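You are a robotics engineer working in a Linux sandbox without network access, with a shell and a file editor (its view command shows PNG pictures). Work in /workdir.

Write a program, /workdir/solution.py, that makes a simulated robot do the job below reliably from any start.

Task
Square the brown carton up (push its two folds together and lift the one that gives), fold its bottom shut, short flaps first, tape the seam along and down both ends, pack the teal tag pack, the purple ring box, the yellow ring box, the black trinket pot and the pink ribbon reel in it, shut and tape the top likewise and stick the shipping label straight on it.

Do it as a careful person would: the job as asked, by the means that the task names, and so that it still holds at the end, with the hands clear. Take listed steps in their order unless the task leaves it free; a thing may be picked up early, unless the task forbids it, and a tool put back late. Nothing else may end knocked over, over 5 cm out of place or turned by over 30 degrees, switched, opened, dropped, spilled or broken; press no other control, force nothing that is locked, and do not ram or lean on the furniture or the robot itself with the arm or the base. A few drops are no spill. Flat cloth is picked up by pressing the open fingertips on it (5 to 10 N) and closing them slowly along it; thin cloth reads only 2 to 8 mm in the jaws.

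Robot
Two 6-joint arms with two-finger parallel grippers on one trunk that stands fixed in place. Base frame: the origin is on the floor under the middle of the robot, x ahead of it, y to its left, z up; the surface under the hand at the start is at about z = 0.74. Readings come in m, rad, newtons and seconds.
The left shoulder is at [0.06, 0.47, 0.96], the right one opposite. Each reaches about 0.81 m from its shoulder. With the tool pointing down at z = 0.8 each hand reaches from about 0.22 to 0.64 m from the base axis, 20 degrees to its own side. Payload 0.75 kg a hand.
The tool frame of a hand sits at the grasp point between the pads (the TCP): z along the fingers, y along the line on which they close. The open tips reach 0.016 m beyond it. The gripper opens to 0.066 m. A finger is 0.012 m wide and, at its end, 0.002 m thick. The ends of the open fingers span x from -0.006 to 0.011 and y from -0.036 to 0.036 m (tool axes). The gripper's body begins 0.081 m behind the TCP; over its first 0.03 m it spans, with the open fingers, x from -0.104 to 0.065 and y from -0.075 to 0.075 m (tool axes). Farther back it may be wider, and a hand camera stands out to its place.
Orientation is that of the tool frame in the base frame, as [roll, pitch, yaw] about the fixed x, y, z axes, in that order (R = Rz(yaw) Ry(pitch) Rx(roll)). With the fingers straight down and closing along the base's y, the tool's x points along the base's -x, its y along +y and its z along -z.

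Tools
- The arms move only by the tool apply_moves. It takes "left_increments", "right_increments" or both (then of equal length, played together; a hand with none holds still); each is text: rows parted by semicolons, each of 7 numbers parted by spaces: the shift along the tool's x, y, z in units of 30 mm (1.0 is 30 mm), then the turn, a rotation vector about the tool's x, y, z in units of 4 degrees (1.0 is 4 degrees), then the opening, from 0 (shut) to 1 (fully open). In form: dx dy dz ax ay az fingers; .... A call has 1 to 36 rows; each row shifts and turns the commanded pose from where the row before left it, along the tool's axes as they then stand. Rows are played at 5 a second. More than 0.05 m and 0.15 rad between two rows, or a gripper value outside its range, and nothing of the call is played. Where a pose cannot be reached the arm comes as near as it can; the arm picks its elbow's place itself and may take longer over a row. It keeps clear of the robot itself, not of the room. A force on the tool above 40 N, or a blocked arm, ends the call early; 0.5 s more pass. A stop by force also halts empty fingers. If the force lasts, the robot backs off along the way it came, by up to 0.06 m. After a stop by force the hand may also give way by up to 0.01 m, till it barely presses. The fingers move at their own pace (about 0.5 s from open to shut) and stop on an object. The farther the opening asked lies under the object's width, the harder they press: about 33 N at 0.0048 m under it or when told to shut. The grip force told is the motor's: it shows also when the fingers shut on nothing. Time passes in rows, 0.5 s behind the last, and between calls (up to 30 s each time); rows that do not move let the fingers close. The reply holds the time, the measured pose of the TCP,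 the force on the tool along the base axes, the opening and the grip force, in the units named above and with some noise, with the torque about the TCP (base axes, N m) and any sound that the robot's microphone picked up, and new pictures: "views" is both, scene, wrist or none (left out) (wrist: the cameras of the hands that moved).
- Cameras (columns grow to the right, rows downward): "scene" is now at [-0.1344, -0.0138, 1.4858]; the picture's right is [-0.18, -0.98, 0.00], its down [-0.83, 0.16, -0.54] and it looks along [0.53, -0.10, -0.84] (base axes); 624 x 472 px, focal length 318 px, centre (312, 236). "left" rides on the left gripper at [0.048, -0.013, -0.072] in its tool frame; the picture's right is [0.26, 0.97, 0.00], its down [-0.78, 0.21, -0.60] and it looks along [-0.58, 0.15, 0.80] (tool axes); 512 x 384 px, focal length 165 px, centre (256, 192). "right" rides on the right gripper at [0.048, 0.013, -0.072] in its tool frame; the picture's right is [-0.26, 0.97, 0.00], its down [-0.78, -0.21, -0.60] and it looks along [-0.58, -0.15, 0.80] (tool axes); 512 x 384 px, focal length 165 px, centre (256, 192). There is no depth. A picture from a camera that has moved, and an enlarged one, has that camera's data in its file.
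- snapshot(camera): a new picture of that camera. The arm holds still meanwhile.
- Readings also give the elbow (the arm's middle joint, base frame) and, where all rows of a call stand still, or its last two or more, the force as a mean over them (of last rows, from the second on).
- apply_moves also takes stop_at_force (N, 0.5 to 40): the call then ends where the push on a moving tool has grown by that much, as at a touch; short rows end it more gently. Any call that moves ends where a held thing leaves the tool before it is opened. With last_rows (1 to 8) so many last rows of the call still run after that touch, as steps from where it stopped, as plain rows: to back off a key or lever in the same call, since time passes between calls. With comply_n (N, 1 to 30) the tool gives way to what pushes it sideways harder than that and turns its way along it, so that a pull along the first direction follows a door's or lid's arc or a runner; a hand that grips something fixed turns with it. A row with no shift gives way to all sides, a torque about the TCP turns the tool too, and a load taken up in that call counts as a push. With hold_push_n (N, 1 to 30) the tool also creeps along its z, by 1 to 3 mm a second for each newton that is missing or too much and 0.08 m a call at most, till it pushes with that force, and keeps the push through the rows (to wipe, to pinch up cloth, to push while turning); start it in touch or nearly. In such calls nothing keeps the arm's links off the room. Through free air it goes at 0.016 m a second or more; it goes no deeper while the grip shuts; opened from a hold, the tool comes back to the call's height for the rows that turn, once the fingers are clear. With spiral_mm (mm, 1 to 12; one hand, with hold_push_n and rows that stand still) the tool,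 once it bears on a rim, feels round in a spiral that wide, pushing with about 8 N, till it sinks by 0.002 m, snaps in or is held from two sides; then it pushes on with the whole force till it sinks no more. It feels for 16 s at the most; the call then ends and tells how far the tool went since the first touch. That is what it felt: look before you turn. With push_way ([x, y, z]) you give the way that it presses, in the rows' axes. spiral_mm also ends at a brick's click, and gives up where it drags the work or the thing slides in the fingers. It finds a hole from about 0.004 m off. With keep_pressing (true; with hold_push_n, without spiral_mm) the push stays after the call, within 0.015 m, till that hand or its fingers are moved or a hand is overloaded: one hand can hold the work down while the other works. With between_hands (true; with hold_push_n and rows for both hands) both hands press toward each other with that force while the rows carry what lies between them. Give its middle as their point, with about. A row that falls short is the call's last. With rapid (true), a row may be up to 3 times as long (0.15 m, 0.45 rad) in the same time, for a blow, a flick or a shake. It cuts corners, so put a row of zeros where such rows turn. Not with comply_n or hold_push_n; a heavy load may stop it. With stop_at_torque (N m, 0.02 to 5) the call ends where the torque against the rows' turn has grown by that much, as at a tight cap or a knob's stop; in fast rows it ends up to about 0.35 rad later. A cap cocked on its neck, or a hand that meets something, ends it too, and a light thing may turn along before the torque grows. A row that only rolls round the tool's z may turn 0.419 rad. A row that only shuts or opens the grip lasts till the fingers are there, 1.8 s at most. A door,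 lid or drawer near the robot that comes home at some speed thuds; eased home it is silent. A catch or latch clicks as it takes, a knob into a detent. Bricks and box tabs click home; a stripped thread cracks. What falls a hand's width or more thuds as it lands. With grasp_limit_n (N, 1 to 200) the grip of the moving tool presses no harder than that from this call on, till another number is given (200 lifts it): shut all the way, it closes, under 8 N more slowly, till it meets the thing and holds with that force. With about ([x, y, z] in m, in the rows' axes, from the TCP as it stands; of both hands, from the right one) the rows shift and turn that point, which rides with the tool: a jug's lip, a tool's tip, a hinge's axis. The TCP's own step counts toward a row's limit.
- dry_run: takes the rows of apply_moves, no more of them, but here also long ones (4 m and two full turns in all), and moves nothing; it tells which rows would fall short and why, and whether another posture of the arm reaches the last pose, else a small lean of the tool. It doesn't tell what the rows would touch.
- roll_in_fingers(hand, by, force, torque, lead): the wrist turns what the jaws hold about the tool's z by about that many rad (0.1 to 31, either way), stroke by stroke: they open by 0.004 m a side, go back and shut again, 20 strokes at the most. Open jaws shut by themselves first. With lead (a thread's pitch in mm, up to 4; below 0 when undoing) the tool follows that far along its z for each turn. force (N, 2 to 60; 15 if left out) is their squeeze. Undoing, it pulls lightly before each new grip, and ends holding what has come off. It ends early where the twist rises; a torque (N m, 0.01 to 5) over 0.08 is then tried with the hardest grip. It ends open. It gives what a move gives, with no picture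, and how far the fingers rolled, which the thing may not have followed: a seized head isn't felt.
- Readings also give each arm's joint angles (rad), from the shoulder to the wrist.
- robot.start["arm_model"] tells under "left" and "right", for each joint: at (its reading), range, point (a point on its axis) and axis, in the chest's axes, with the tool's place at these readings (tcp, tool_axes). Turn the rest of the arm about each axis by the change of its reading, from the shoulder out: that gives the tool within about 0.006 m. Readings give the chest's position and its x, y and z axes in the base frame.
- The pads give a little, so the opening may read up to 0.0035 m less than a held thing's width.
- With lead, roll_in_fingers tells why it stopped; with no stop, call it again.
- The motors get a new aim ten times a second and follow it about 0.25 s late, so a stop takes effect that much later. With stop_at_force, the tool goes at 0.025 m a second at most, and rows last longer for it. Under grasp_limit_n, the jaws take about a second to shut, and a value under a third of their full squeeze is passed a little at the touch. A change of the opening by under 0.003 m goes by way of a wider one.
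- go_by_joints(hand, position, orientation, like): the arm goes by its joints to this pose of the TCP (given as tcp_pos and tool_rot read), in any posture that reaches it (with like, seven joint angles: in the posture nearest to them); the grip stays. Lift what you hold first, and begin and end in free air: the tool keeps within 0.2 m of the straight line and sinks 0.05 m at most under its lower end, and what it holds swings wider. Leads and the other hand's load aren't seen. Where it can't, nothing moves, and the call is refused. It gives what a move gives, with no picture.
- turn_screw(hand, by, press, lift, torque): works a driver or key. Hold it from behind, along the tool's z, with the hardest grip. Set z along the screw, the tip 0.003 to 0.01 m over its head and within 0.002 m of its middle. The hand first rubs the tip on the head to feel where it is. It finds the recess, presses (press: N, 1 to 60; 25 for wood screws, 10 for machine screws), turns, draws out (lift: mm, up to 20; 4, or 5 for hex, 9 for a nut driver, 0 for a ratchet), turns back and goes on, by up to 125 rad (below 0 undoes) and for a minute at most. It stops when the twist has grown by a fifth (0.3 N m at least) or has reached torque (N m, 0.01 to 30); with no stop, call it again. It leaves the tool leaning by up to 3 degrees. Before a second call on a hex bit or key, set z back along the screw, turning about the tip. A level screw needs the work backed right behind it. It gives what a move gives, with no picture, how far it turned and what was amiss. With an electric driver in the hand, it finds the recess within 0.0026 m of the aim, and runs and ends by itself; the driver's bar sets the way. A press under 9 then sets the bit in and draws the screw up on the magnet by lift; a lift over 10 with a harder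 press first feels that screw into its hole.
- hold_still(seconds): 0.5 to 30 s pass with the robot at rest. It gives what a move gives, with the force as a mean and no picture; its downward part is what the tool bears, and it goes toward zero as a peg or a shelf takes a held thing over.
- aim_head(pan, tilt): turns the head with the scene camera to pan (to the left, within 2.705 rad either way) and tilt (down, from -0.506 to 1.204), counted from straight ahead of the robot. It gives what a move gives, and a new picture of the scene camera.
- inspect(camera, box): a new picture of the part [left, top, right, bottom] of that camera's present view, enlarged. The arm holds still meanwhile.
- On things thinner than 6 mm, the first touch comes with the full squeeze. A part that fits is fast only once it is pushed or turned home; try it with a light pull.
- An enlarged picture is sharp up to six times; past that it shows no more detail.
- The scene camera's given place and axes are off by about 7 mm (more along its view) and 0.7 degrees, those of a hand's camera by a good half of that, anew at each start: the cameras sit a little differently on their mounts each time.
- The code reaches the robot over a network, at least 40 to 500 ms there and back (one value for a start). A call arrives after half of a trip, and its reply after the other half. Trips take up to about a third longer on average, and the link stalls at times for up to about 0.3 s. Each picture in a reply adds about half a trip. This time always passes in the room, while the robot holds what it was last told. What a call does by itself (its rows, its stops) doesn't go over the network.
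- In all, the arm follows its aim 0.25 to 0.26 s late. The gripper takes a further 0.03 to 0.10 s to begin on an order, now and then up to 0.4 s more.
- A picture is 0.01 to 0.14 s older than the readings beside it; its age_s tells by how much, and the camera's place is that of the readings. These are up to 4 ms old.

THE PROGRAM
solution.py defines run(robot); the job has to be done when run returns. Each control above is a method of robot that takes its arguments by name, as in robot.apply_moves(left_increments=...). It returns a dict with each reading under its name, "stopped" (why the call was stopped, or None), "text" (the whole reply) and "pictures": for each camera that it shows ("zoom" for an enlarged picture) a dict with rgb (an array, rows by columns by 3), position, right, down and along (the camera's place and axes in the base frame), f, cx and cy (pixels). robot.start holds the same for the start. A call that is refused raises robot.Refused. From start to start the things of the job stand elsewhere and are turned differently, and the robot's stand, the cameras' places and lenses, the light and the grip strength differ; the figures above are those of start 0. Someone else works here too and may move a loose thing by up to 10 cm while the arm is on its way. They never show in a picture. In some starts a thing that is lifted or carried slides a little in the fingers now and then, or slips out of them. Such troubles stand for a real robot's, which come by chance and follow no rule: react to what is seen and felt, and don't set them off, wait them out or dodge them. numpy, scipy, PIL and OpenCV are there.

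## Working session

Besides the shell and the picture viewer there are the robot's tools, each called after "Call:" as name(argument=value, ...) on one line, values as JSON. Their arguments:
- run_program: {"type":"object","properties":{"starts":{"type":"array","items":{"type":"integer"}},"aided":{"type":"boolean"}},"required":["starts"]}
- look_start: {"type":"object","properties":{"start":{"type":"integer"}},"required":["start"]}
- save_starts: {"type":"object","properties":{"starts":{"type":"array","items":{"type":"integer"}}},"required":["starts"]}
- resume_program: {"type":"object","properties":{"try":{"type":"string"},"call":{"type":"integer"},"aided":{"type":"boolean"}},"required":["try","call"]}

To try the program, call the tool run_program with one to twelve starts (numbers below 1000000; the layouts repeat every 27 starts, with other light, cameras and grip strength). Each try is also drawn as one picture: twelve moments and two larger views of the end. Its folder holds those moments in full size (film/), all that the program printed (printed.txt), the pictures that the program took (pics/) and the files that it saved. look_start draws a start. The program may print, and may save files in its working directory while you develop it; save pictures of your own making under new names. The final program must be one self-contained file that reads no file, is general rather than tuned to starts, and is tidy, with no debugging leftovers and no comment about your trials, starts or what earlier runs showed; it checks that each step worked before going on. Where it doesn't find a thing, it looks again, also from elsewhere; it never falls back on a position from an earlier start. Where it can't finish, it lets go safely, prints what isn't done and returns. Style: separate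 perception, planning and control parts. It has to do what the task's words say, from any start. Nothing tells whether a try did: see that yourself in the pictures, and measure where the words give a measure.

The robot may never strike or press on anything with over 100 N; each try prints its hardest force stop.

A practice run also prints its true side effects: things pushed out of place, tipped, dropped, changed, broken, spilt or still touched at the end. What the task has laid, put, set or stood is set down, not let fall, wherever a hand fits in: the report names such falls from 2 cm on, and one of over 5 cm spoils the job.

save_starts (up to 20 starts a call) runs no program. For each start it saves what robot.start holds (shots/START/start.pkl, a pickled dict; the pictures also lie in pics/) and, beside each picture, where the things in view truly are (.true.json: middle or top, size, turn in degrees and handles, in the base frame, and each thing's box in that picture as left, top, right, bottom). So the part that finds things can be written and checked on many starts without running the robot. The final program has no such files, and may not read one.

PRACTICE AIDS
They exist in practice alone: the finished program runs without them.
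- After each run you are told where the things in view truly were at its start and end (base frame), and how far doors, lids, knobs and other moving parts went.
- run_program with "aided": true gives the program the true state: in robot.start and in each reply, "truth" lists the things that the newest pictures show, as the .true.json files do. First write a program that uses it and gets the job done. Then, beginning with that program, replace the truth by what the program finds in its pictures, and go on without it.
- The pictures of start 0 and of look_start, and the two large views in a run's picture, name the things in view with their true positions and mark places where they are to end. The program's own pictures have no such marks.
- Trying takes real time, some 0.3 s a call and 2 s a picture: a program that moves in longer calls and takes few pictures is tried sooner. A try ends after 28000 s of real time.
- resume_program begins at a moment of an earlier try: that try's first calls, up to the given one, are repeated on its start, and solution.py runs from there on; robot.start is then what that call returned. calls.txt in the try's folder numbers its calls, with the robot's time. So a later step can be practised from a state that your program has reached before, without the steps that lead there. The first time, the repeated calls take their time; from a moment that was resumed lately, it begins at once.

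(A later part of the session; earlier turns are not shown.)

Call:
run_program(starts=[0,2,3,4,6,7,8,9,12,13], aided=true)

```text
start 0: the program ran to its end; ended at 1253 s after 603 calls; force stops 1, the hardest at 43 N; side effects: ship label is still touched; picture: runs/082_start0/film.png
truly, at the start (base frame, m): brown carton middle [0.386, -0.152, 0.742], turned -96.0 degrees; teal tag pack middle [0.49, 0.112, 0.76], turned -90.0 degrees; brown carton inside top [0.346, -0.148, 0.818], turned -96.0 degrees; purple ring box middle [0.319, 0.162, 0.768], turned -90.0 degrees; yellow ring box middle [0.319, 0.062, 0.768], turned -90.0 degrees; black trinket pot middle [0.406, 0.162, 0.771], turned -90.0 degrees; pink ribbon reel middle [0.406, 0.062, 0.761], turned -90.0 degrees; shipping label middle [0.627, 0.111, 0.815], turned -84.0 degrees; black work board middle [0.404, 0.112, 0.744], turned -90.0 degrees; brown carton left wall middle [0.389, -0.117, 0.748], turned to 2.0 degrees (shut 90.0, open 0.0); brown carton back wall middle [0.37, -0.301, 0.751], turned to 178.0 degrees (shut 90.0, open 0.0); brown carton front bottom flap middle [0.302, -0.143, 0.742], turned to 0.0 degrees (shut 90.0, open 0.0); brown carton left bottom flap middle [0.31, -0.109, 0.748], turned to 0.0 degrees (shut 90.0, open 0.0); brown carton back bottom flap middle [0.286, -0.292, 0.751], turned to 0.0 degrees (shut 90.0, open 0.0); brown carton front top flap middle [0.469, -0.161, 0.742], turned to 0.0 degrees (shut 90.0, open 0.0); brown carton left top flap middle [0.469, -0.126, 0.748], turned to 0.0 degrees (shut 90.0, open 0.0)
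truly, at the end (base frame, m): brown carton middle [0.391, -0.031, 0.787], turned -12.0 degrees; brown carton inside top [0.375, -0.106, 0.748], turned -12.0 degrees; pink ribbon reel middle [0.415, -0.155, 0.76], turned -102.0 degrees; shipping label middle [0.229, 0.522, 0.964], turned -34.0 degrees; red tape gun middle [0.509, -0.544, 0.769], turned 0.0 degrees; brown carton back wall middle [0.365, -0.182, 0.787], turned to 92.6 degrees (shut 90.0, open 0.0); brown carton back top flap middle [0.373, -0.145, 0.833], turned to 89.9 degrees (shut 90.0, open 0.0)
truly, parts that move: brown carton left wall turns from 90 (shut) to 0 (open) degrees: 2 at the start, 2 to 135 on the way, 87.4 at the end; brown carton back wall turns from 90 (shut) to 0 (open) degrees: 178 at the start, 45 to 178 on the way, 92.6 at the end; brown carton front bottom flap turns from 90 (shut) to 0 (open) degrees: 0 at the start, -72.3 to 90.7 on the way, 90 at the end; brown carton left bottom flap turns from 90 (shut) to 0 (open) degrees: 0 at the start, -46.8 to 121.1 on the way, 89.7 at the end; brown carton back bottom flap turns from 90 (shut) to 0 (open) degrees: 0 at the start, -97.1 to 90.3 on the way, 90 at the end; brown carton front top flap turns from 90 (shut) to 0 (open) degrees: 0 at the start, -102.5 to 90.6 on the way, 90.3 at the end; brown carton left top flap turns from 90 (shut) to 0 (open) degrees: 0 at the start, -59.4 to 115.6 on the way, 89.9 at the end; brown carton back top flap turns from 90 (shut) to 0 (open) degrees: 0 at the start, -99.3 to 90.3 on the way, 89.9 at the end
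NOT DONE: halted in step 12

start 2: the program ran to its end; ended at 1503 s after 701 calls; force stops 0; side effects: ship label is still touched; picture: runs/082_start2/film.png
truly, at the start (base frame, m): teal tag pack middle [0.377, 0.068, 0.76], turned 177.0 degrees; brown carton inside top [0.423, -0.145, 0.818], turned -116.0 degrees; purple ring box middle [0.435, 0.236, 0.768], turned 177.0 degrees; yellow ring box middle [0.335, 0.241, 0.768], turned 177.0 degrees; black trinket pot middle [0.431, 0.149, 0.771], turned 177.0 degrees; pink ribbon reel middle [0.331, 0.154, 0.761], turned 177.0 degrees; shipping label middle [0.59, 0.075, 0.815], turned -90.0 degrees; brown carton front bottom flap middle [0.383, -0.126, 0.742], turned to 0.0 degrees (shut 90.0, open 0.0); brown carton back bottom flap middle [0.317, -0.261, 0.751], turned to 0.0 degrees (shut 90.0, open 0.0); brown carton left bottom flap middle [0.402, -0.096, 0.748], turned to 0.0 degrees (shut 90.0, open 0.0); brown carton back wall middle [0.393, -0.297, 0.751], turned to 178.0 degrees (shut 90.0, open 0.0); brown carton left wall middle [0.474, -0.131, 0.748], turned to 2.0 degrees (shut 90.0, open 0.0); brown carton front top flap middle [0.534, -0.199, 0.742], turned to 0.0 degrees (shut 90.0, open 0.0); brown carton left top flap middle [0.545, -0.166, 0.748], turned to 0.0 degrees (shut 90.0, open 0.0); brown carton back top flap middle [0.468, -0.334, 0.751], turned to 0.0 degrees (shut 90.0, open 0.0); black work board middle [0.381, 0.154, 0.744], turned 177.0 degrees
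truly, at the end (base frame, m): brown carton middle [0.387, -0.02, 0.787], turned 0.0 degrees; shipping label middle [0.222, 0.497, 0.973], turned -21.0 degrees; red tape gun middle [0.481, -0.536, 0.769], turned -4.0 degrees; brown carton back wall middle [0.393, -0.174, 0.787], turned to 92.0 degrees (shut 90.0, open 0.0)
truly, parts that move: brown carton front bottom flap turns from 90 (shut) to 0 (open) degrees: 0 at the start, -68.8 to 90.5 on the way, 90 at the end; brown carton back bottom flap turns from 90 (shut) to 0 (open) degrees: 0 at the start, -94.8 to 90.3 on the way, 90 at the end; brown carton left bottom flap turns from 90 (shut) to 0 (open) degrees: 0 at the start, -42.4 to 122.6 on the way, 89.7 at the end; brown carton back wall turns from 90 (shut) to 0 (open) degrees: 178 at the start, 45 to 178 on the way, 92 at the end; brown carton left wall turns from 90 (shut) to 0 (open) degrees: 2 at the start, 2 to 135 on the way, 88 at the end; brown carton front top flap turns from 90 (shut) to 0 (open) degrees: 0 at the start, -98.7 to 90.3 on the way, 90.3 at the end; brown carton left top flap turns from 90 (shut) to 0 (open) degrees: 0 at the start, -54 to 116.1 on the way, 90 at the end; brown carton back top flap turns from 90 (shut) to 0 (open) degrees: 0 at the start, -96.1 to 90.3 on the way, 89.8 at the end
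NOT DONE: halted in step 12

start 3: the program ran to its end; ended at 1683 s after 738 calls; force stops 1, the hardest at 44 N; side effects: none; picture: runs/082_start3/film.png
truly, at the start (base frame, m): brown carton middle [0.469, -0.17, 0.742], turned -78.0 degrees; teal tag pack middle [0.344, 0.036, 0.76], turned -179.0 degrees; brown carton inside top [0.43, -0.178, 0.818], turned -78.0 degrees; purple ring box middle [0.39, 0.208, 0.768], turned -179.0 degrees; yellow ring box middle [0.29, 0.206, 0.768], turned -179.0 degrees; black trinket pot middle [0.392, 0.121, 0.771], turned -179.0 degrees; pink ribbon reel middle [0.292, 0.119, 0.761], turned -179.0 degrees; shipping label middle [0.584, 0.111, 0.815], turned -96.0 degrees; black work board middle [0.342, 0.122, 0.744], turned -179.0 degrees; brown carton left bottom flap middle [0.383, -0.152, 0.748], turned to 0.0 degrees (shut 90.0, open 0.0); brown carton front bottom flap middle [0.387, -0.187, 0.742], turned to 0.0 degrees (shut 90.0, open 0.0); brown carton left wall middle [0.461, -0.135, 0.748], turned to 2.0 degrees (shut 90.0, open 0.0); label feeder middle [0.61, 0.108, 0.777], turned -96.0 degrees; brown carton back bottom flap middle [0.418, -0.334, 0.751], turned to 0.0 degrees (shut 90.0, open 0.0); yellow t-shirt middle [0.586, 0.299, 0.773]; brown carton left top flap middle [0.54, -0.119, 0.748], turned to 0.0 degrees (shut 90.0, open 0.0)
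truly, at the end (base frame, m): brown carton middle [0.382, -0.012, 0.787], turned -3.0 degrees; shipping label middle [0.38, -0.058, 0.835], turned -93.0 degrees; red tape gun middle [0.495, -0.508, 0.769], turned 4.0 degrees; brown carton back wall middle [0.38, -0.166, 0.787], turned to 92.4 degrees (shut 90.0, open 0.0)
truly, parts that move: brown carton left bottom flap turns from 90 (shut) to 0 (open) degrees: 0 at the start, -44.8 to 121.3 on the way, 89.7 at the end; brown carton front bottom flap turns from 90 (shut) to 0 (open) degrees: 0 at the start, -67 to 90.6 on the way, 90 at the end; brown carton left wall turns from 90 (shut) to 0 (open) degrees: 2 at the start, 2 to 135 on the way, 87.6 at the end; brown carton back bottom flap turns from 90 (shut) to 0 (open) degrees: 0 at the start, -99 to 90.3 on the way, 90 at the end; brown carton left top flap turns from 90 (shut) to 0 (open) degrees: 0 at the start, -54.4 to 116.9 on the way, 90 at the end; brown carton front top flap turns from 90 (shut) to 0 (open) degrees: 0 at the start, -102.5 to 90.5 on the way, 90.3 at the end; brown carton back wall turns from 90 (shut) to 0 (open) degrees: 178 at the start, 45 to 178 on the way, 92.4 at the end; brown carton back top flap turns from 90 (shut) to 0 (open) degrees: 0 at the start, -99.5 to 90.3 on the way, 89.9 at the end
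ALL DONE

start 4: the program ran to its end; ended at 1425 s after 717 calls; force stops 0; side effects: none; picture: runs/082_start4/film.png
truly, at the start (base frame, m): brown carton middle [0.434, -0.064, 0.742], turned -61.0 degrees; teal tag pack middle [0.496, 0.209, 0.76], turned -91.0 degrees; brown carton inside top [0.4, -0.083, 0.818], turned -61.0 degrees; purple ring box middle [0.326, 0.261, 0.768], turned -91.0 degrees; yellow ring box middle [0.324, 0.161, 0.768], turned -91.0 degrees; black trinket pot middle [0.413, 0.26, 0.771], turned -91.0 degrees; pink ribbon reel middle [0.411, 0.16, 0.761], turned -91.0 degrees; shipping label middle [0.644, 0.182, 0.815], turned -69.0 degrees; brown carton left bottom flap middle [0.347, -0.072, 0.748], turned to 0.0 degrees (shut 90.0, open 0.0); brown carton front bottom flap middle [0.361, -0.105, 0.742], turned to 0.0 degrees (shut 90.0, open 0.0); brown carton left wall middle [0.417, -0.033, 0.748], turned to 2.0 degrees (shut 90.0, open 0.0); black work board middle [0.41, 0.21, 0.744], turned -91.0 degrees; brown carton back bottom flap middle [0.435, -0.235, 0.751], turned to 0.0 degrees (shut 90.0, open 0.0); brown carton left top flap middle [0.487, 0.006, 0.748], turned to 0.0 degrees (shut 90.0, open 0.0); brown carton back wall middle [0.508, -0.194, 0.751], turned to 178.0 degrees (shut 90.0, open 0.0); brown carton front top flap middle [0.507, -0.023, 0.742], turned to 0.0 degrees (shut 90.0, open 0.0)
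truly, at the end (base frame, m): brown carton middle [0.386, -0.03, 0.787], turned 0.0 degrees; shipping label middle [0.389, -0.079, 0.835], turned -90.0 degrees; red tape gun middle [0.491, -0.445, 0.769], turned -1.0 degrees; brown carton back wall middle [0.391, -0.184, 0.787], turned to 92.6 degrees (shut 90.0, open 0.0)
truly, parts that move: brown carton left bottom flap turns from 90 (shut) to 0 (open) degrees: 0 at the start, -46.6 to 121.4 on the way, 89.7 at the end; brown carton front bottom flap turns from 90 (shut) to 0 (open) degrees: 0 at the start, -70.4 to 90.7 on the way, 90 at the end; brown carton left wall turns from 90 (shut) to 0 (open) degrees: 2 at the start, 2 to 135 on the way, 87.4 at the end; brown carton back bottom flap turns from 90 (shut) to 0 (open) degrees: 0 at the start, -97.3 to 90.3 on the way, 90 at the end; brown carton left top flap turns from 90 (shut) to 0 (open) degrees: 0 at the start, -56.5 to 118.5 on the way, 89.9 at the end; brown carton back wall turns from 90 (shut) to 0 (open) degrees: 178 at the start, 45 to 178 on the way, 92.6 at the end; brown carton front top flap turns from 90 (shut) to 0 (open) degrees: 0 at the start, -102.4 to 90.6 on the way, 90.3 at the end; brown carton back top flap turns from 90 (shut) to 0 (open) degrees: 0 at the start, -100.1 to 90.3 on the way, 89.9 at the end
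ALL DONE

start 6: the program ran to its end; ended at 2646 s after 1245 calls; force stops 0; side effects: none; picture: runs/082_start6/film.png
truly, at the start (base frame, m): teal tag pack middle [0.54, 0.162, 0.76], turned -90.0 degrees; brown carton inside top [0.43, -0.107, 0.818], turned -80.0 degrees; purple ring box middle [0.369, 0.212, 0.768], turned -90.0 degrees; yellow ring box middle [0.369, 0.112, 0.768], turned -90.0 degrees; black trinket pot middle [0.456, 0.212, 0.771], turned -90.0 degrees; pink ribbon reel middle [0.456, 0.112, 0.761], turned -90.0 degrees; shipping label middle [0.663, 0.187, 0.815], turned -96.0 degrees; brown carton left bottom flap middle [0.384, -0.079, 0.748], turned to 0.0 degrees (shut 90.0, open 0.0); brown carton front bottom flap middle [0.387, -0.114, 0.742], turned to 0.0 degrees (shut 90.0, open 0.0); brown carton left wall middle [0.463, -0.065, 0.748], turned to 2.0 degrees (shut 90.0, open 0.0); brown carton back bottom flap middle [0.413, -0.262, 0.751], turned to 0.0 degrees (shut 90.0, open 0.0); brown carton back wall middle [0.495, -0.248, 0.751], turned to 178.0 degrees (shut 90.0, open 0.0); brown carton left top flap middle [0.542, -0.051, 0.748], turned to 0.0 degrees (shut 90.0, open 0.0); brown carton front top flap middle [0.552, -0.085, 0.742], turned to 0.0 degrees (shut 90.0, open 0.0); brown carton back top flap middle [0.578, -0.233, 0.751], turned to 0.0 degrees (shut 90.0, open 0.0); black work board middle [0.454, 0.162, 0.744], turned -90.0 degrees
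truly, at the end (base frame, m): brown carton middle [0.384, -0.027, 0.787], turned -3.0 degrees; brown carton inside top [0.379, -0.104, 0.748], turned -3.0 degrees; pink ribbon reel middle [0.423, -0.146, 0.76], turned -92.0 degrees; shipping label middle [0.663, 0.187, 0.815], turned -96.0 degrees; brown carton back wall middle [0.381, -0.181, 0.787], turned to 92.6 degrees (shut 90.0, open 0.0)
truly, parts that move: brown carton left bottom flap turns from 90 (shut) to 0 (open) degrees: 0 at the start, -42.9 to 123.2 on the way, 89.7 at the end; brown carton front bottom flap turns from 90 (shut) to 0 (open) degrees: 0 at the start, -68.1 to 90.7 on the way, 90 at the end; brown carton left wall turns from 90 (shut) to 0 (open) degrees: 2 at the start, 2 to 135 on the way, 87.4 at the end; brown carton back bottom flap turns from 90 (shut) to 0 (open) degrees: 0 at the start, -98.2 to 90.3 on the way, 90 at the end; brown carton back wall turns from 90 (shut) to 0 (open) degrees: 178 at the start, 45 to 178 on the way, 92.6 at the end; brown carton left top flap turns from 90 (shut) to 0 (open) degrees: 0 at the start, -59.5 to 119.1 on the way, 90 at the end; brown carton front top flap turns from 90 (shut) to 0 (open) degrees: 0 at the start, -98.1 to 90.3 on the way, 90.3 at the end; brown carton back top flap turns from 90 (shut) to 0 (open) degrees: 0 at the start, -96.8 to 90.3 on the way, 90.1 at the end
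NOT DONE shut and tape the top

start 7: the program ran to its end; ended at 1429 s after 675 calls; force stops 0; side effects: none; picture: runs/082_start7/film.png
truly, at the start (base frame, m): brown carton middle [0.419, -0.052, 0.742], turned -85.0 degrees; teal tag pack middle [0.54, 0.212, 0.76], turned -90.0 degrees; brown carton inside top [0.379, -0.055, 0.818], turned -85.0 degrees; purple ring box middle [0.369, 0.262, 0.768], turned -90.0 degrees; yellow ring box middle [0.369, 0.162, 0.768], turned -90.0 degrees; black trinket pot middle [0.456, 0.262, 0.771], turned -90.0 degrees; pink ribbon reel middle [0.456, 0.162, 0.761], turned -90.0 degrees; shipping label middle [0.66, 0.194, 0.815], turned -89.0 degrees; brown carton left bottom flap middle [0.336, -0.023, 0.748], turned to 0.0 degrees (shut 90.0, open 0.0); brown carton front bottom flap middle [0.335, -0.058, 0.742], turned to 0.0 degrees (shut 90.0, open 0.0); black work board middle [0.454, 0.212, 0.744], turned -90.0 degrees; brown carton left wall middle [0.416, -0.017, 0.748], turned to 2.0 degrees (shut 90.0, open 0.0); brown carton back bottom flap middle [0.347, -0.208, 0.751], turned to 0.0 degrees (shut 90.0, open 0.0); brown carton back wall middle [0.431, -0.201, 0.751], turned to 178.0 degrees (shut 90.0, open 0.0); brown carton left top flap middle [0.496, -0.01, 0.748], turned to 0.0 degrees (shut 90.0, open 0.0); brown carton front top flap middle [0.502, -0.045, 0.742], turned to 0.0 degrees (shut 90.0, open 0.0)
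truly, at the end (base frame, m): brown carton middle [0.389, -0.025, 0.787], turned -3.0 degrees; shipping label middle [0.387, -0.073, 0.837], turned -93.0 degrees; brown carton back wall middle [0.387, -0.178, 0.787], turned to 92.6 degrees (shut 90.0, open 0.0); red tape gun middle [0.55, -0.417, 0.769], turned -1.0 degrees; brown carton back top flap middle [0.389, -0.14, 0.833], turned to 89.8 degrees (shut 90.0, open 0.0)
truly, parts that move: brown carton left bottom flap turns from 90 (shut) to 0 (open) degrees: 0 at the start, -45.3 to 116.5 on the way, 89.7 at the end; brown carton front bottom flap turns from 90 (shut) to 0 (open) degrees: 0 at the start, -69.3 to 90.5 on the way, 90 at the end; brown carton left wall turns from 90 (shut) to 0 (open) degrees: 2 at the start, 2 to 135 on the way, 87.4 at the end; brown carton back bottom flap turns from 90 (shut) to 0 (open) degrees: 0 at the start, -97.3 to 90.3 on the way, 90 at the end; brown carton back wall turns from 90 (shut) to 0 (open) degrees: 178 at the start, 45 to 178 on the way, 92.6 at the end; brown carton left top flap turns from 90 (shut) to 0 (open) degrees: 0 at the start, -59.2 to 116.1 on the way, 90 at the end; brown carton front top flap turns from 90 (shut) to 0 (open) degrees: 0 at the start, -103.2 to 90.5 on the way, 90.3 at the end; brown carton back top flap turns from 90 (shut) to 0 (open) degrees: 0 at the start, -99.4 to 90.3 on the way, 89.8 at the end
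ALL DONE

start 8: the program ran to its end; ended at 1393 s after 707 calls; force stops 0; side effects: none; picture: runs/082_start8/film.png
truly, at the start (base frame, m): brown carton middle [0.396, -0.107, 0.742], turned -109.0 degrees; teal tag pack middle [0.486, 0.209, 0.76], turned -91.0 degrees; brown carton inside top [0.359, -0.094, 0.818], turned -109.0 degrees; purple ring box middle [0.316, 0.263, 0.768], turned -91.0 degrees; yellow ring box middle [0.314, 0.163, 0.768], turned -91.0 degrees; black trinket pot middle [0.403, 0.261, 0.771], turned -91.0 degrees; pink ribbon reel middle [0.401, 0.161, 0.761], turned -91.0 degrees; shipping label middle [0.59, 0.169, 0.815], turned -91.0 degrees; brown carton left bottom flap middle [0.332, -0.047, 0.748], turned to 0.0 degrees (shut 90.0, open 0.0); brown carton left wall middle [0.408, -0.073, 0.748], turned to 2.0 degrees (shut 90.0, open 0.0); brown carton front bottom flap middle [0.317, -0.079, 0.742], turned to 0.0 degrees (shut 90.0, open 0.0); black work board middle [0.4, 0.211, 0.744], turned -91.0 degrees; brown carton left top flap middle [0.483, -0.1, 0.748], turned to 0.0 degrees (shut 90.0, open 0.0); brown carton front top flap middle [0.475, -0.134, 0.742], turned to 0.0 degrees (shut 90.0, open 0.0); brown carton back bottom flap middle [0.268, -0.221, 0.751], turned to 0.0 degrees (shut 90.0, open 0.0); brown carton back wall middle [0.347, -0.248, 0.751], turned to 178.0 degrees (shut 90.0, open 0.0)
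truly, at the end (base frame, m): brown carton middle [0.393, -0.01, 0.787], turned -5.0 degrees; shipping label middle [0.388, -0.059, 0.835], turned -95.0 degrees; red tape gun middle [0.495, -0.447, 0.769], turned -1.0 degrees
truly, parts that move: brown carton left bottom flap turns from 90 (shut) to 0 (open) degrees: 0 at the start, -45.7 to 120 on the way, 89.7 at the end; brown carton left wall turns from 90 (shut) to 0 (open) degrees: 2 at the start, 2 to 135 on the way, 87.4 at the end; brown carton front bottom flap turns from 90 (shut) to 0 (open) degrees: 0 at the start, -67.9 to 90.5 on the way, 90 at the end; brown carton left top flap turns from 90 (shut) to 0 (open) degrees: 0 at the start, -61.5 to 116 on the way, 89.9 at the end; brown carton front top flap turns from 90 (shut) to 0 (open) degrees: 0 at the start, -98.7 to 90.5 on the way, 90.3 at the end; brown carton back bottom flap turns from 90 (shut) to 0 (open) degrees: 0 at the start, -97.4 to 90.3 on the way, 90 at the end; brown carton back wall turns from 90 (shut) to 0 (open) degrees: 178 at the start, 45 to 178 on the way, 92.6 at the end; brown carton back top flap turns from 90 (shut) to 0 (open) degrees: 0 at the start, -100.7 to 90.3 on the way, 89.8 at the end
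ALL DONE

start 9: the program ran to its end; ended at 1079 s after 536 calls; force stops 0; side effects: none; picture: runs/082_start9/film.png
truly, at the start (base frame, m): brown carton middle [0.412, -0.042, 0.742], turned -113.0 degrees; teal tag pack middle [0.49, 0.212, 0.76], turned -90.0 degrees; brown carton inside top [0.376, -0.026, 0.818], turned -113.0 degrees; purple ring box middle [0.319, 0.262, 0.768], turned -90.0 degrees; yellow ring box middle [0.319, 0.162, 0.768], turned -90.0 degrees; black trinket pot middle [0.406, 0.262, 0.771], turned -90.0 degrees; pink ribbon reel middle [0.406, 0.162, 0.761], turned -90.0 degrees; shipping label middle [0.637, 0.219, 0.815], turned -94.0 degrees; brown carton front bottom flap middle [0.335, -0.009, 0.742], turned to 0.0 degrees (shut 90.0, open 0.0); brown carton left bottom flap middle [0.352, 0.022, 0.748], turned to 0.0 degrees (shut 90.0, open 0.0); brown carton back bottom flap middle [0.277, -0.147, 0.751], turned to 0.0 degrees (shut 90.0, open 0.0); brown carton left wall middle [0.426, -0.009, 0.748], turned to 2.0 degrees (shut 90.0, open 0.0); brown carton back wall middle [0.354, -0.18, 0.751], turned to 178.0 degrees (shut 90.0, open 0.0); black work board middle [0.404, 0.212, 0.744], turned -90.0 degrees; brown carton left top flap middle [0.499, -0.04, 0.748], turned to 0.0 degrees (shut 90.0, open 0.0); brown carton front top flap middle [0.49, -0.074, 0.742], turned to 0.0 degrees (shut 90.0, open 0.0)
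truly, at the end (base frame, m): brown carton middle [0.391, -0.015, 0.787], turned -10.0 degrees; teal tag pack middle [0.385, -0.065, 0.756], turned -100.0 degrees; brown carton inside top [0.377, -0.091, 0.748], turned -10.0 degrees; pink ribbon reel middle [0.417, -0.139, 0.76], turned -98.0 degrees; shipping label middle [0.637, 0.219, 0.815], turned -94.0 degrees; brown carton back top flap middle [0.375, -0.138, 0.857], turned to 51.3 degrees (shut 90.0, open 0.0); brown carton back wall middle [0.37, -0.168, 0.787], turned to 92.6 degrees (shut 90.0, open 0.0); black work board middle [0.404, 0.212, 0.744], turned -90.0 degrees
truly, parts that move: brown carton front bottom flap turns from 90 (shut) to 0 (open) degrees: 0 at the start, -69.5 to 90.7 on the way, 90 at the end; brown carton left bottom flap turns from 90 (shut) to 0 (open) degrees: 0 at the start, -46.7 to 120.7 on the way, 89.7 at the end; brown carton back bottom flap turns from 90 (shut) to 0 (open) degrees: 0 at the start, -94.5 to 90.3 on the way, 90 at the end; brown carton left wall turns from 90 (shut) to 0 (open) degrees: 2 at the start, 2 to 135 on the way, 87.4 at the end; brown carton back wall turns from 90 (shut) to 0 (open) degrees: 178 at the start, 45 to 178 on the way, 92.6 at the end; brown carton left top flap turns from 90 (shut) to 0 (open) degrees: 0 at the start, -57.3 to 115.7 on the way, 88.7 at the end; brown carton front top flap turns from 90 (shut) to 0 (open) degrees: 0 at the start, -100.3 to 90.3 on the way, 49.3 at the end; brown carton back top flap turns from 90 (shut) to 0 (open) degrees: 0 at the start, -95.7 to 90.3 on the way, 51.3 at the end
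NOT DONE: halted in step 11

start 12: the program ran to its end; ended at 1604 s after 696 calls; force stops 1, the hardest at 43 N; side effects: none; picture: runs/082_start12/film.png
truly, at the start (base frame, m): teal tag pack middle [0.49, 0.112, 0.76], turned -90.0 degrees; brown carton inside top [0.385, -0.151, 0.818], turned -105.0 degrees; purple ring box middle [0.319, 0.162, 0.768], turned -90.0 degrees; yellow ring box middle [0.319, 0.062, 0.768], turned -90.0 degrees; black trinket pot middle [0.406, 0.162, 0.771], turned -90.0 degrees; pink ribbon reel middle [0.406, 0.062, 0.761], turned -90.0 degrees; shipping label middle [0.607, 0.096, 0.815], turned -106.0 degrees; brown carton front bottom flap middle [0.343, -0.14, 0.742], turned to 0.0 degrees (shut 90.0, open 0.0); brown carton left bottom flap middle [0.356, -0.107, 0.748], turned to 0.0 degrees (shut 90.0, open 0.0); brown carton left wall middle [0.433, -0.128, 0.748], turned to 2.0 degrees (shut 90.0, open 0.0); brown carton back wall middle [0.384, -0.306, 0.751], turned to 178.0 degrees (shut 90.0, open 0.0); brown carton back bottom flap middle [0.304, -0.284, 0.751], turned to 0.0 degrees (shut 90.0, open 0.0); brown carton front top flap middle [0.505, -0.184, 0.742], turned to 0.0 degrees (shut 90.0, open 0.0); brown carton left top flap middle [0.51, -0.149, 0.748], turned to 0.0 degrees (shut 90.0, open 0.0); brown carton back top flap middle [0.465, -0.328, 0.751], turned to 0.0 degrees (shut 90.0, open 0.0); black work board middle [0.404, 0.112, 0.744], turned -90.0 degrees
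truly, at the end (base frame, m): brown carton middle [0.385, -0.013, 0.787], turned -3.0 degrees; shipping label middle [0.383, -0.059, 0.837], turned -92.0 degrees; red tape gun middle [0.495, -0.528, 0.769], turned -2.0 degrees; brown carton back wall middle [0.383, -0.167, 0.787], turned to 92.3 degrees (shut 90.0, open 0.0)
truly, parts that move: brown carton front bottom flap turns from 90 (shut) to 0 (open) degrees: 0 at the start, -67.5 to 90.7 on the way, 90 at the end; brown carton left bottom flap turns from 90 (shut) to 0 (open) degrees: 0 at the start, -46.5 to 121.4 on the way, 89.7 at the end; brown carton left wall turns from 90 (shut) to 0 (open) degrees: 2 at the start, 2 to 135 on the way, 87.7 at the end; brown carton back wall turns from 90 (shut) to 0 (open) degrees: 178 at the start, 45 to 178 on the way, 92.3 at the end; brown carton back bottom flap turns from 90 (shut) to 0 (open) degrees: 0 at the start, -98.8 to 90.3 on the way, 90 at the end; brown carton front top flap turns from 90 (shut) to 0 (open) degrees: 0 at the start, -102.7 to 90.4 on the way, 90.3 at the end; brown carton left top flap turns from 90 (shut) to 0 (open) degrees: 0 at the start, -59 to 119.9 on the way, 90 at the end; brown carton back top flap turns from 90 (shut) to 0 (open) degrees: 0 at the start, -100.2 to 90.3 on the way, 89.8 at the end
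ALL DONE

start 13: the program ran to its end; ended at 1405 s after 599 calls; force stops 0; side effects: none; picture: runs/082_start13/film.png
truly, at the start (base frame, m): teal tag pack middle [0.49, 0.112, 0.76], turned -90.0 degrees; brown carton inside top [0.432, -0.21, 0.818], turned -88.0 degrees; purple ring box middle [0.319, 0.162, 0.768], turned -90.0 degrees; yellow ring box middle [0.319, 0.062, 0.768], turned -90.0 degrees; black trinket pot middle [0.406, 0.162, 0.771], turned -90.0 degrees; pink ribbon reel middle [0.406, 0.062, 0.761], turned -90.0 degrees; shipping label middle [0.618, 0.087, 0.815], turned -90.0 degrees; brown carton left bottom flap middle [0.39, -0.176, 0.748], turned to 0.0 degrees (shut 90.0, open 0.0); brown carton front bottom flap middle [0.388, -0.211, 0.742], turned to 0.0 degrees (shut 90.0, open 0.0); black work board middle [0.404, 0.112, 0.744], turned -90.0 degrees; brown carton left wall middle [0.47, -0.173, 0.748], turned to 2.0 degrees (shut 90.0, open 0.0); brown carton back bottom flap middle [0.392, -0.361, 0.751], turned to 0.0 degrees (shut 90.0, open 0.0); brown carton left top flap middle [0.55, -0.171, 0.748], turned to 0.0 degrees (shut 90.0, open 0.0); brown carton back wall middle [0.476, -0.358, 0.751], turned to 178.0 degrees (shut 90.0, open 0.0); brown carton front top flap middle [0.555, -0.206, 0.742], turned to 0.0 degrees (shut 90.0, open 0.0); brown carton back top flap middle [0.56, -0.356, 0.751], turned to 0.0 degrees (shut 90.0, open 0.0)
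truly, at the end (base frame, m): brown carton middle [0.392, -0.02, 0.787], turned -5.0 degrees; shipping label middle [0.201, 0.49, 0.981], turned 16.0 degrees; red tape gun middle [0.487, -0.534, 0.769], turned -2.0 degrees; brown carton back wall middle [0.385, -0.173, 0.787], turned to 92.6 degrees (shut 90.0, open 0.0)
truly, parts that move: brown carton left bottom flap turns from 90 (shut) to 0 (open) degrees: 0 at the start, -48.1 to 118.9 on the way, 89.7 at the end; brown carton front bottom flap turns from 90 (shut) to 0 (open) degrees: 0 at the start, -67.9 to 90.6 on the way, 90 at the end; brown carton left wall turns from 90 (shut) to 0 (open) degrees: 2 at the start, 2 to 135 on the way, 87.4 at the end; brown carton back bottom flap turns from 90 (shut) to 0 (open) degrees: 0 at the start, -96.2 to 90.3 on the way, 90 at the end; brown carton left top flap turns from 90 (shut) to 0 (open) degrees: 0 at the start, -58.8 to 119.9 on the way, 90 at the end; brown carton back wall turns from 90 (shut) to 0 (open) degrees: 178 at the start, 45 to 178 on the way, 92.6 at the end; brown carton front top flap turns from 90 (shut) to 0 (open) degrees: 0 at the start, -99 to 90.6 on the way, 90.3 at the end; brown carton back top flap turns from 90 (shut) to 0 (open) degrees: 0 at the start, -98.7 to 90.3 on the way, 89.9 at the end
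NOT DONE: halted in step 12
```

```bash
cd /workdir; for f in runs/082_start*/log.txt; do echo "$f $(grep '== step' $f | tail -1)"; grep -E "^(Trying|Withdraw|The |NOT|ALL)|ASTRAY|BACK|MISS" $f | cut -c1-170; done
```

```text
runs/082_start0/log.txt == step 12 call 603 t 1253 end
  ASTRAY #46 range(0, 9) {'left': (array([-0.94,  1.  ,  1.08, -0.15,  0.45,  0.23]), array([-1.02,  0.96,  1.14, -0.07,  0.41,  0.09]), array([ 0.4  , -0.092,  0.77 ]), 
Trying again, as a move ended early: stopped in row 3 (right hand): the force on the tool passed its limit at 43 N (the readings are from after the stop); the commanded p
  ASTRAY #121 range(0, 8) {'left': (array([-0.99,  0.29,  1.77, -0.24,  0.34, -0.91]), array([-0.96,  0.27,  1.92, -1.41,  0.18,  0.22]), array([0.341, 0.01 , 0.941]), ar
Trying again, as a move ended early: the arm did not follow.
  MISS left 0.018 [ 0.303  -0.0931  0.9255] [ 0.3121 -0.0821  0.914 ]
Trying again, as the label is still on the feeder.
Trying again, as the carton is no longer where it was seen.
NOT DONE: halted in step 12
runs/082_start12/log.txt == step 13 call 694 t 1599 end
  ASTRAY #109 range(0, 8) {'left': (array([-0.99,  0.29,  1.77, -0.24,  0.34, -0.91]), array([-0.95,  0.28,  1.93, -1.47,  0.17,  0.28]), array([0.347, 0.014, 0.936]), ar
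Trying again, as a move ended early: the arm did not follow.
Trying again, as the left flap does not go down.
  ASTRAY #475 range(0, 17) {'left': (array([-0.84,  0.76,  1.4 , -1.35,  0.63,  1.79]), array([-0.74,  0.71,  1.46, -1.56,  0.72,  1.98]), array([ 0.423, -0.041,  0.895])
Trying again, as a move ended early: stopped in row 17 (left hand): the force on the tool passed its limit at 43 N (the readings are from after the stop); the commanded p
  MISS right 0.019 [ 0.5599 -0.0906  0.8865] [ 0.556  -0.0923  0.8683]
  MISS left 0.019 [ 0.3027 -0.0946  0.9255] [ 0.3117 -0.0821  0.9136]
The label lies 1 degrees askew, 2 mm from its spot.
ALL DONE
runs/082_start13/log.txt == step 12 call 599 t 1405 end
  ASTRAY #111 range(0, 8) {'left': (array([-0.99,  0.29,  1.77, -0.24,  0.34, -0.91]), array([-0.96,  0.28,  1.91, -1.37,  0.18,  0.18]), array([0.342, 0.009, 0.937]), ar
Trying again, as a move ended early: the arm did not follow.
Trying again, as the teal tag pack is no longer where it was seen.
  MISS left 0.019 [ 0.3073 -0.0926  0.9255] [ 0.3161 -0.0808  0.9131]
Trying again, as the label is still on the feeder.
Trying again, as the label is no longer where it was seen.
NOT DONE: halted in step 12
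runs/082_start2/log.txt == step 12 call 701 t 1503 end
  ASTRAY #526 range(0, 14) {'right': (array([-0.15, -0.03,  2.44,  2.05,  0.02,  1.05]), array([-0.15,  0.02,  2.42,  1.94,  0.02,  1.16]), array([ 0.448, -0.524,  0.88 ]
Trying again, as a move ended early: stopped in row 14 (right hand): the held thing left the tool; the commanded pose is now the measured one.
  MISS left 0.043 [0.4179 0.0471 1.1032] [0.4213 0.0604 1.1439]
Trying again, as the label is still on the feeder.
Trying again, as the shipping label is not to be seen.
Trying again, as the shipping label is not to be seen.
NOT DONE: halted in step 12
runs/082_start3/log.txt == step 13 call 736 t 1678 end
  MISS left 0.019 [ 0.4372 -0.0845  0.8061] [ 0.4306 -0.0825  0.7885]
Trying again, as the pink ribbon reel is no longer where it was seen.
  ASTRAY #519 range(0, 17) {'left': (array([-0.86,  0.75,  1.41, -1.36,  0.62,  1.8 ]), array([-0.75,  0.71,  1.48, -1.61,  0.72,  2.03]), array([ 0.418, -0.043,  0.894])
Trying again, as a move ended early: stopped in row 17 (left hand): the force on the tool passed its limit at 44 N (the readings are from after the stop); the commanded p
  MISS left 0.019 [ 0.3047 -0.0957  0.9255] [ 0.3129 -0.0834  0.9133]
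The label lies 1 degrees askew, 3 mm from its spot.
ALL DONE
runs/082_start4/log.txt == step 13 call 715 t 1421 end
  ASTRAY #137 range(0, 8) {'left': (array([-0.99,  0.29,  1.77, -0.24,  0.34, -0.91]), array([-0.95,  0.27,  1.92, -1.42,  0.18,  0.23]), array([0.344, 0.01 , 0.94 ]), ar
Trying again, as a move ended early: the arm did not follow.
The label lies 0 degrees askew, 1 mm from its spot.
ALL DONE
runs/082_start6/log.txt == step 11 call 1245 t 2646 end
Trying again, as the tape gun is out of reach.
NOT DONE shut and tape the top
runs/082_start7/log.txt == step 13 call 673 t 1421 end
Trying again, as the yellow ring box is no longer where it was seen.
  MISS right 0.019 [ 0.5624 -0.0851  0.8865] [ 0.5629 -0.0901  0.8684]
  MISS left 0.019 [ 0.3068 -0.0901  0.9255] [ 0.3148 -0.0771  0.9136]
The label lies 1 degrees askew, 2 mm from its spot.
ALL DONE
runs/082_start8/log.txt == step 13 call 705 t 1386 end
Trying again, as the yellow ring box is no longer where it was seen.
  MISS right 0.02 [ 0.5644 -0.0854  0.8865] [ 0.5604 -0.0891  0.8674]
  MISS left 0.018 [ 0.3048 -0.0878  0.9255] [ 0.3136 -0.0765  0.9145]
The label lies 0 degrees askew, 2 mm from its spot.
ALL DONE
runs/082_start9/log.txt == step 11 call 536 t 1079 end
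  ASTRAY #232 range(0, 36) {'right': (array([ 0.19, -0.2 ,  2.18, -1.28,  0.58, -1.02]), array([ 0.37, -0.24,  1.79, -0.03,  0.98, -1.16]), array([ 0.436, -0.329,  1.11 ]
Trying again, as a move ended early: stopped in row 27 (right hand): the held thing left the tool; the commanded pose is now the measured one.
Trying again, as the teal tag pack is not in the fingers.
  BACK right teal tag pack 0.0 [ 0.323 -0.02   0.761] pointing [-0.    0.26 -0.97] {'name': 'teal tag pack', 'centre': [0.374, 0.04, 0.752], 'size': [0.075, 0.045, 0.024]
Trying again, as the tape gun is not to be seen.
Trying again, as the tape gun is not to be seen.
NOT DONE: halted in step 11
```

```bash
cd /workdir
grep -h ASTRAY runs/082_start{0,3,2,9}/log.txt | cut -c1-620; W=170 ./lg 82 6 "== step 11" | head -48
```

```text
  ASTRAY #46 range(0, 9) {'left': (array([-0.94,  1.  ,  1.08, -0.15,  0.45,  0.23]), array([-1.02,  0.96,  1.14, -0.07,  0.41,  0.09]), array([ 0.4  , -0.092,  0.77 ]), array([ 1.5, -2.1,  1.6])), 'right': (array([0.46, 0.54, 1.89, 0.3 , 0.51, 0.74]), array([0.5 , 0.41, 2.14, 0.36, 0.42, 0.7 ]), array([ 0.382, -0.261,  0.771]), array([4.4, 2.4, 1.2]))} [] ['persist1547', 'square_up1683', 'drag1712', 'move425']
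  ASTRAY #121 range(0, 8) {'left': (array([-0.99,  0.29,  1.77, -0.24,  0.34, -0.91]), array([-0.96,  0.27,  1.92, -1.41,  0.18,  0.22]), array([0.341, 0.01 , 0.941]), array([ 0.9, -5.2, -2.8])), 'right': (array([ 0.27,  0.14,  2.2 ,  1.31,  1.01, -0.62]), array([ 0.22,  0.25,  2.26,  1.52,  1.16, -0.88]), array([ 0.361, -0.215,  0.926]), array([-1.7,  3.3, -2.7]))} ["left hand out of reach, approached as far as the arm can: row 6 (row 6: the arm can't take that pose from this posture; short by 0.003 m and 0.035 rad)"] ['shear1861', 'splay1871', 'shape1852', 'move425']
  ASTRAY #519 range(0, 17) {'left': (array([-0.86,  0.75,  1.41, -1.36,  0.62,  1.8 ]), array([-0.75,  0.71,  1.48, -1.61,  0.72,  2.03]), array([ 0.418, -0.043,  0.894]), array([ 1.6, -0.2, -0.3]))} [] ['seal1909', 'fold1954', 'close1940', 'move425']
  ASTRAY #526 range(0, 14) {'right': (array([-0.15, -0.03,  2.44,  2.05,  0.02,  1.05]), array([-0.15,  0.02,  2.42,  1.94,  0.02,  1.16]), array([ 0.448, -0.524,  0.88 ]), array([-3.5,  0.2,  1.5]))} [] ['seal1910', 'tape2033', 'take_gun2002', 'glide454']
  ASTRAY #232 range(0, 36) {'right': (array([ 0.19, -0.2 ,  2.18, -1.28,  0.58, -1.02]), array([ 0.37, -0.24,  1.79, -0.03,  0.98, -1.16]), array([ 0.436, -0.329,  1.11 ]), array([-1.2, -0.7, -1.9]))} [] ['seal1910', 'tape2068', 'put_gun_back2016', 'glide454']
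== step 11 call 459 t 938 
  SEE upright 0.365 -0.256 0 sh93 fl [-55 -28 -52 -40] q0.60 | err [1. 1. 2.] btf=-53 ltf=-29 bw=92 lw=88 lbf=90 bbf=90 rtf=-34 ftf=-54
  pinch [2.6, 2.6]
== step 11 call 470 t 962 
  SEE upright 0.386 -0.099 1 sh92 fl [-56   0 -52 -37] q0.62 | err [1. 1. 2.] btf=-51 ltf=-29
  [creased] l e[-5. -5.  5.] F[-3.  5.  4.] w0.0 | r e[1. 3. 8.] F[-4. -3.  2.] w0.2 ltf=119 rtf=116 lw=88 rw=88 lbf=90 rbf=90 bw=92 fbf=90
== step 11 call 478 t 990 
  SEE upright 0.385 -0.098 -4 sh92 fl [-55  70 -53  65] q0.70 | err [-0.  2.  2.] btf=-51 bw=92
  [wedged] r e[ -2.  -2. -11.] F[ 0. -0.  1.] w46.3 bw=92 bbf=90 ftf=-54 btf=-51 ltf=104 rtf=94 fbf=90 lbf=90
  [closed] l e[ 3.  0. -0.] F[-1.  1. 17.] w66.0 ftf=90 bw=92 bbf=90 ltf=106 rtf=90 btf=-51 fbf=90 lbf=90
  [closed] r e[ 0. -1.  2.] F[-2. -1.  8.] w65.6 ftf=90 btf=90 ltf=90 rtf=90 bw=92 fbf=90 bbf=90 lw=88
  [straddled] l e[-0.  3. -4.] F[ 0. -3. 22.] w65.8 ltf=90 lw=88 ftf=90 btf=90 lbf=90 fbf=90 bw=92 bbf=90
  SEE upright 0.382 -0.105 -2 sh91 fl [90 95 90 95] q0.00 | err [-0.  2.  2.] ltf=90 lw=88 ftf=90 btf=90 lbf=90 fbf=90 bw=92 bbf=90
  tape [ 0.569 -0.479  0.74 ] -1 q0.58 c0.39 
  tape [ 0.568 -0.48   0.74 ] -0 q0.57 c0.29 err [2. 1.]
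== step 11 call 517 t 1087 gun
  #525 heard: rip, snap, rip
  #551 heard: snap, rip
== step 11 call 560 t 1157 edge
  #573 heard: rip, snap, rip
  #575 heard: snap
  [gun down] r e[2. 0. 2.] F[-3.  0.  2.] w22.1 bw=92 bbf=90 btf=90 rw=88 rtf=90
== step 11 call 591 t 1227 
  SEE upright 0.381 -0.104 -3 sh93 fl [80 95 83 95] q0.57 | err [-3.  2.  2.] bw=92
  [closed] l e[ 3. -1.  1.] F[-1.  2. 18.] w66.0 ftf=90 btf=90 ltf=90 rtf=90 fbf=90 bw=92 bbf=90 lbf=90
  [closed] r e[ 3. -1.  2.] F[-0.  0.  8.] w66.0 ftf=90 btf=90 ltf=90 bw=92 rtf=90 fbf=90 bbf=90 lw=88
  [straddled] l e[ 2.  3. -4.] F[ 0. -2. 21.] w66.0 ltf=90 lw=88 ftf=90 btf=90 lbf=90 bw=92 fbf=90 bbf=90
  SEE upright 0.382 -0.104 -2 sh91 fl [90 95 90 95] q0.00 | err [-1.  1.  2.] ltf=90 lw=88 ftf=90 btf=90 lbf=90 bw=92 fbf=90 bbf=90
  tape [ 0.577 -0.477  0.74 ] -1 q0.59 c0.39 
  tape [ 0.576 -0.479  0.74 ] 0 q0.56 c0.29 err [2. 1.]
== step 11 call 624 t 1311 gun
  #632 heard: rip, snap, rip
== step 11 call 663 t 1376 edge
  #676 heard: rip, snap, rip
  #678 heard: snap
  [gun down] r e[3. 0. 2.] F[-3. -0.  0.] w21.6 bw=92 bbf=90 btf=90 rw=88 rtf=90
== step 11 call 694 t 1448 
  SEE upright 0.380 -0.104 -3 sh93 fl [80 95 83 95] q0.56 | err [-3.  2.  2.] bw=92
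  [closed] l e[ 4. -1.  1.] F[-2.  3. 17.] w66.0 ftf=90 btf=90 rtf=90 ltf=90 fbf=90 bw=92 bbf=90 rw=88
  [closed] r e[ 4. -0.  2.] F[-2. -1. 10.] w65.9 ftf=90 btf=90 ltf=90 rtf=90 bw=92 fbf=90 bbf=90 lw=88
  [straddled] l e[-0.  2. -3.] F[-0. -1. 24.] w66.0 ltf=90 lw=88 ftf=90 btf=90 lbf=90 bw=92 fbf=90 bbf=90
  SEE upright 0.382 -0.104 -2 sh91 fl [90 95 90 95] q0.00 | err [-1.  2.  2.] ltf=90 lw=88 ftf=90 btf=90 lbf=90 bw=92 fbf=90 bbf=90
  tape [ 0.585 -0.475  0.74 ] -1 q0.60 c0.39 
  tape [ 0.583 -0.477  0.74 ] -0 q0.56 c0.29 err [1. 0.]
== step 11 call 727 t 1531 gun
  #735 heard: rip, snap, rip
== step 11 call 770 t 1603 edge
  #781 heard: rip, snap, rip
```

```bash
cd /workdir && for s in 0 2 13; do echo "-- $s"; W=150 ./lg 82 $s "== step 12" | grep -v "{'name'" | head -14; done; for s in 3 4 7 8 12; do echo "-- $s"; ./lg 82 $s "pinched" | grep "  shipping" | head -3 | cut -c1-60; done
```

```text
-- 0
== step 12 call 568 t 1186 
  SEE upright 0.380 -0.094 -6 sh93 fl [82 96 88 27] q0.55 | err [-1.  0.  2.] bw=93
  shipping [ 0.609 -0.065  0.815] -0 q0.45 c0.42 err [ -18. -176.]
  shipping [0.631 0.11  0.815] 6 q0.67 c0.38 err [ 4. -1.]
  shipping [ 0.61  -0.065  0.815] -0 q0.44 c0.35 err [ -17. -176.]
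  shipping [0.631 0.11  0.815] 6 q0.69 c0.16 err [ 4. -1.]
  [at label] l e[-0.  0. -0.] F[-2.  1.  2.] w23.7 rw=87 rtf=90 ftf=90 fbf=90 btf=90
  [pinched] l e[ 0. -1.  1.] F[ 4. -2. -2.] w0.1 rw=87 rtf=90 ftf=90 fbf=90 btf=90
  shipping [0.659 0.091 0.815] 6 q0.52 c0.08 err [141. -11.]
Trying again, as the label is still on the feeder.
== step 12 call 585 t 1214 
  SEE upright 0.380 -0.094 -6 sh93 fl [83 96 88 27] q0.55 | err [-1.  0.  2.] bw=93
  shipping [ 0.609 -0.065  0.815] -0 q0.44 c0.42 err [ 382. -560.]
  shipping [ 0.61  -0.065  0.815] -0 q0.43 c0.35 err [ 383. -560.]
-- 2
== step 12 call 660 t 1429 
  SEE upright 0.386 -0.100 0 sh92 fl [86 95 86 95] q0.55 | err [-4. -4.  2.] bw=92
  shipping [0.59  0.071 0.815] 0 q0.73 c0.30 err [ 0. -4.]
  shipping [ 0.743 -0.057  0.815] 36 q0.17 c0.27 err [ 153. -132.]
  shipping [0.59  0.071 0.815] 0 q0.76 c0.16 err [ 0. -4.]
  shipping [0.59  0.071 0.815] 0 q0.76 c0.15 err [ 0. -4.]
  [at label] l e[ 0.  0. -1.] F[-3.  3.  2.] w23.8 rw=88 rtf=90 ftf=90 fbf=90 btf=90
  [pinched] l e[-2. -1. -1.] F[ 3. -2. -2.] w0.2 rw=88 rtf=90 ftf=90 fbf=90 btf=90
  shipping [0.615 0.049 0.815] -0 q0.55 c0.09 err [135. -29.]
Trying again, as the label is still on the feeder.
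== step 12 call 677 t 1460 
  SEE upright 0.386 -0.100 0 sh92 fl [86 95 86 95] q0.55 | err [-4. -4.  2.] bw=92
  shipping [ 0.741 -0.056  0.815] 39 q0.16 c0.27 err [ 511. -552.]
  shipping [ 0.744 -0.056  0.815] 37 q0.17 c0.27 err [ 514. -553.]
-- 13
== step 12 call 561 t 1330 
  SEE upright 0.385 -0.096 -5 sh92 fl [86 95 87 95] q0.59 | err [-3.  1.  2.] bw=93
  shipping [ 0.658 -0.084  0.815] 0 q0.27 c0.37 err [  40. -171.]
  shipping [0.616 0.086 0.815] -0 q0.73 c0.36 err [-2. -1.]
  shipping [0.616 0.086 0.815] -0 q0.73 c0.36 err [-2. -1.]
  shipping [0.616 0.086 0.815] -0 q0.76 c0.17 err [-2. -1.]
  shipping [0.616 0.086 0.815] -0 q0.77 c0.16 err [-2. -1.]
  shipping [0.616 0.086 0.815] -0 q0.77 c0.15 err [-2. -1.]
  [at label] l e[-0. -0. -0.] F[-3.  3.  3.] w24.3 rw=87 rtf=90 ftf=90 fbf=90 btf=90
  [pinched] l e[-1. -1. -1.] F[-1. -1. -1.] w0.2 rw=87 rtf=90 ftf=90 fbf=90 btf=90
  shipping [0.641 0.065 0.815] 0 q0.57 c0.10 err [130. -24.]
Trying again, as the label is still on the feeder.
== step 12 call 580 t 1367 
  SEE upright 0.385 -0.096 -5 sh92 fl [86 95 87 95] q0.60 | err [-3.  1.  2.] bw=93
-- 3
  shipping [0.615 0.122 0.815] -8 q0.45 c0.17 err [139.  -6.
  shipping [ 0.379 -0.062  0.837] -3 q0.80 c0.26 err [-1. -4
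-- 4
  shipping [0.61  0.165 0.815] 25 q0.39 c0.09 err [66. 19.]
  shipping [ 0.388 -0.074  0.837] 1 q0.75 c0.55 err [-1.  5.
-- 7
  shipping [0.686 0.203 0.815] -0 q0.43 c0.12 err [134.   6.
  shipping [ 0.384 -0.075  0.837] -3 q0.76 c0.50 err [-3. -2
-- 8
  shipping [0.614 0.186 0.815] -2 q0.42 c0.11 err [134.  14.
  shipping [0.614 0.186 0.815] -2 q0.41 c0.09 err [134.  14.
  shipping [ 0.383 -0.061  0.837] -6 q0.79 c0.26 err [-5. -2
-- 12
  shipping [0.635 0.105 0.815] -16 q0.44 c0.16 err [132. -23
  shipping [ 0.379 -0.062  0.837] -2 q0.75 c0.24 err [-4. -3
```

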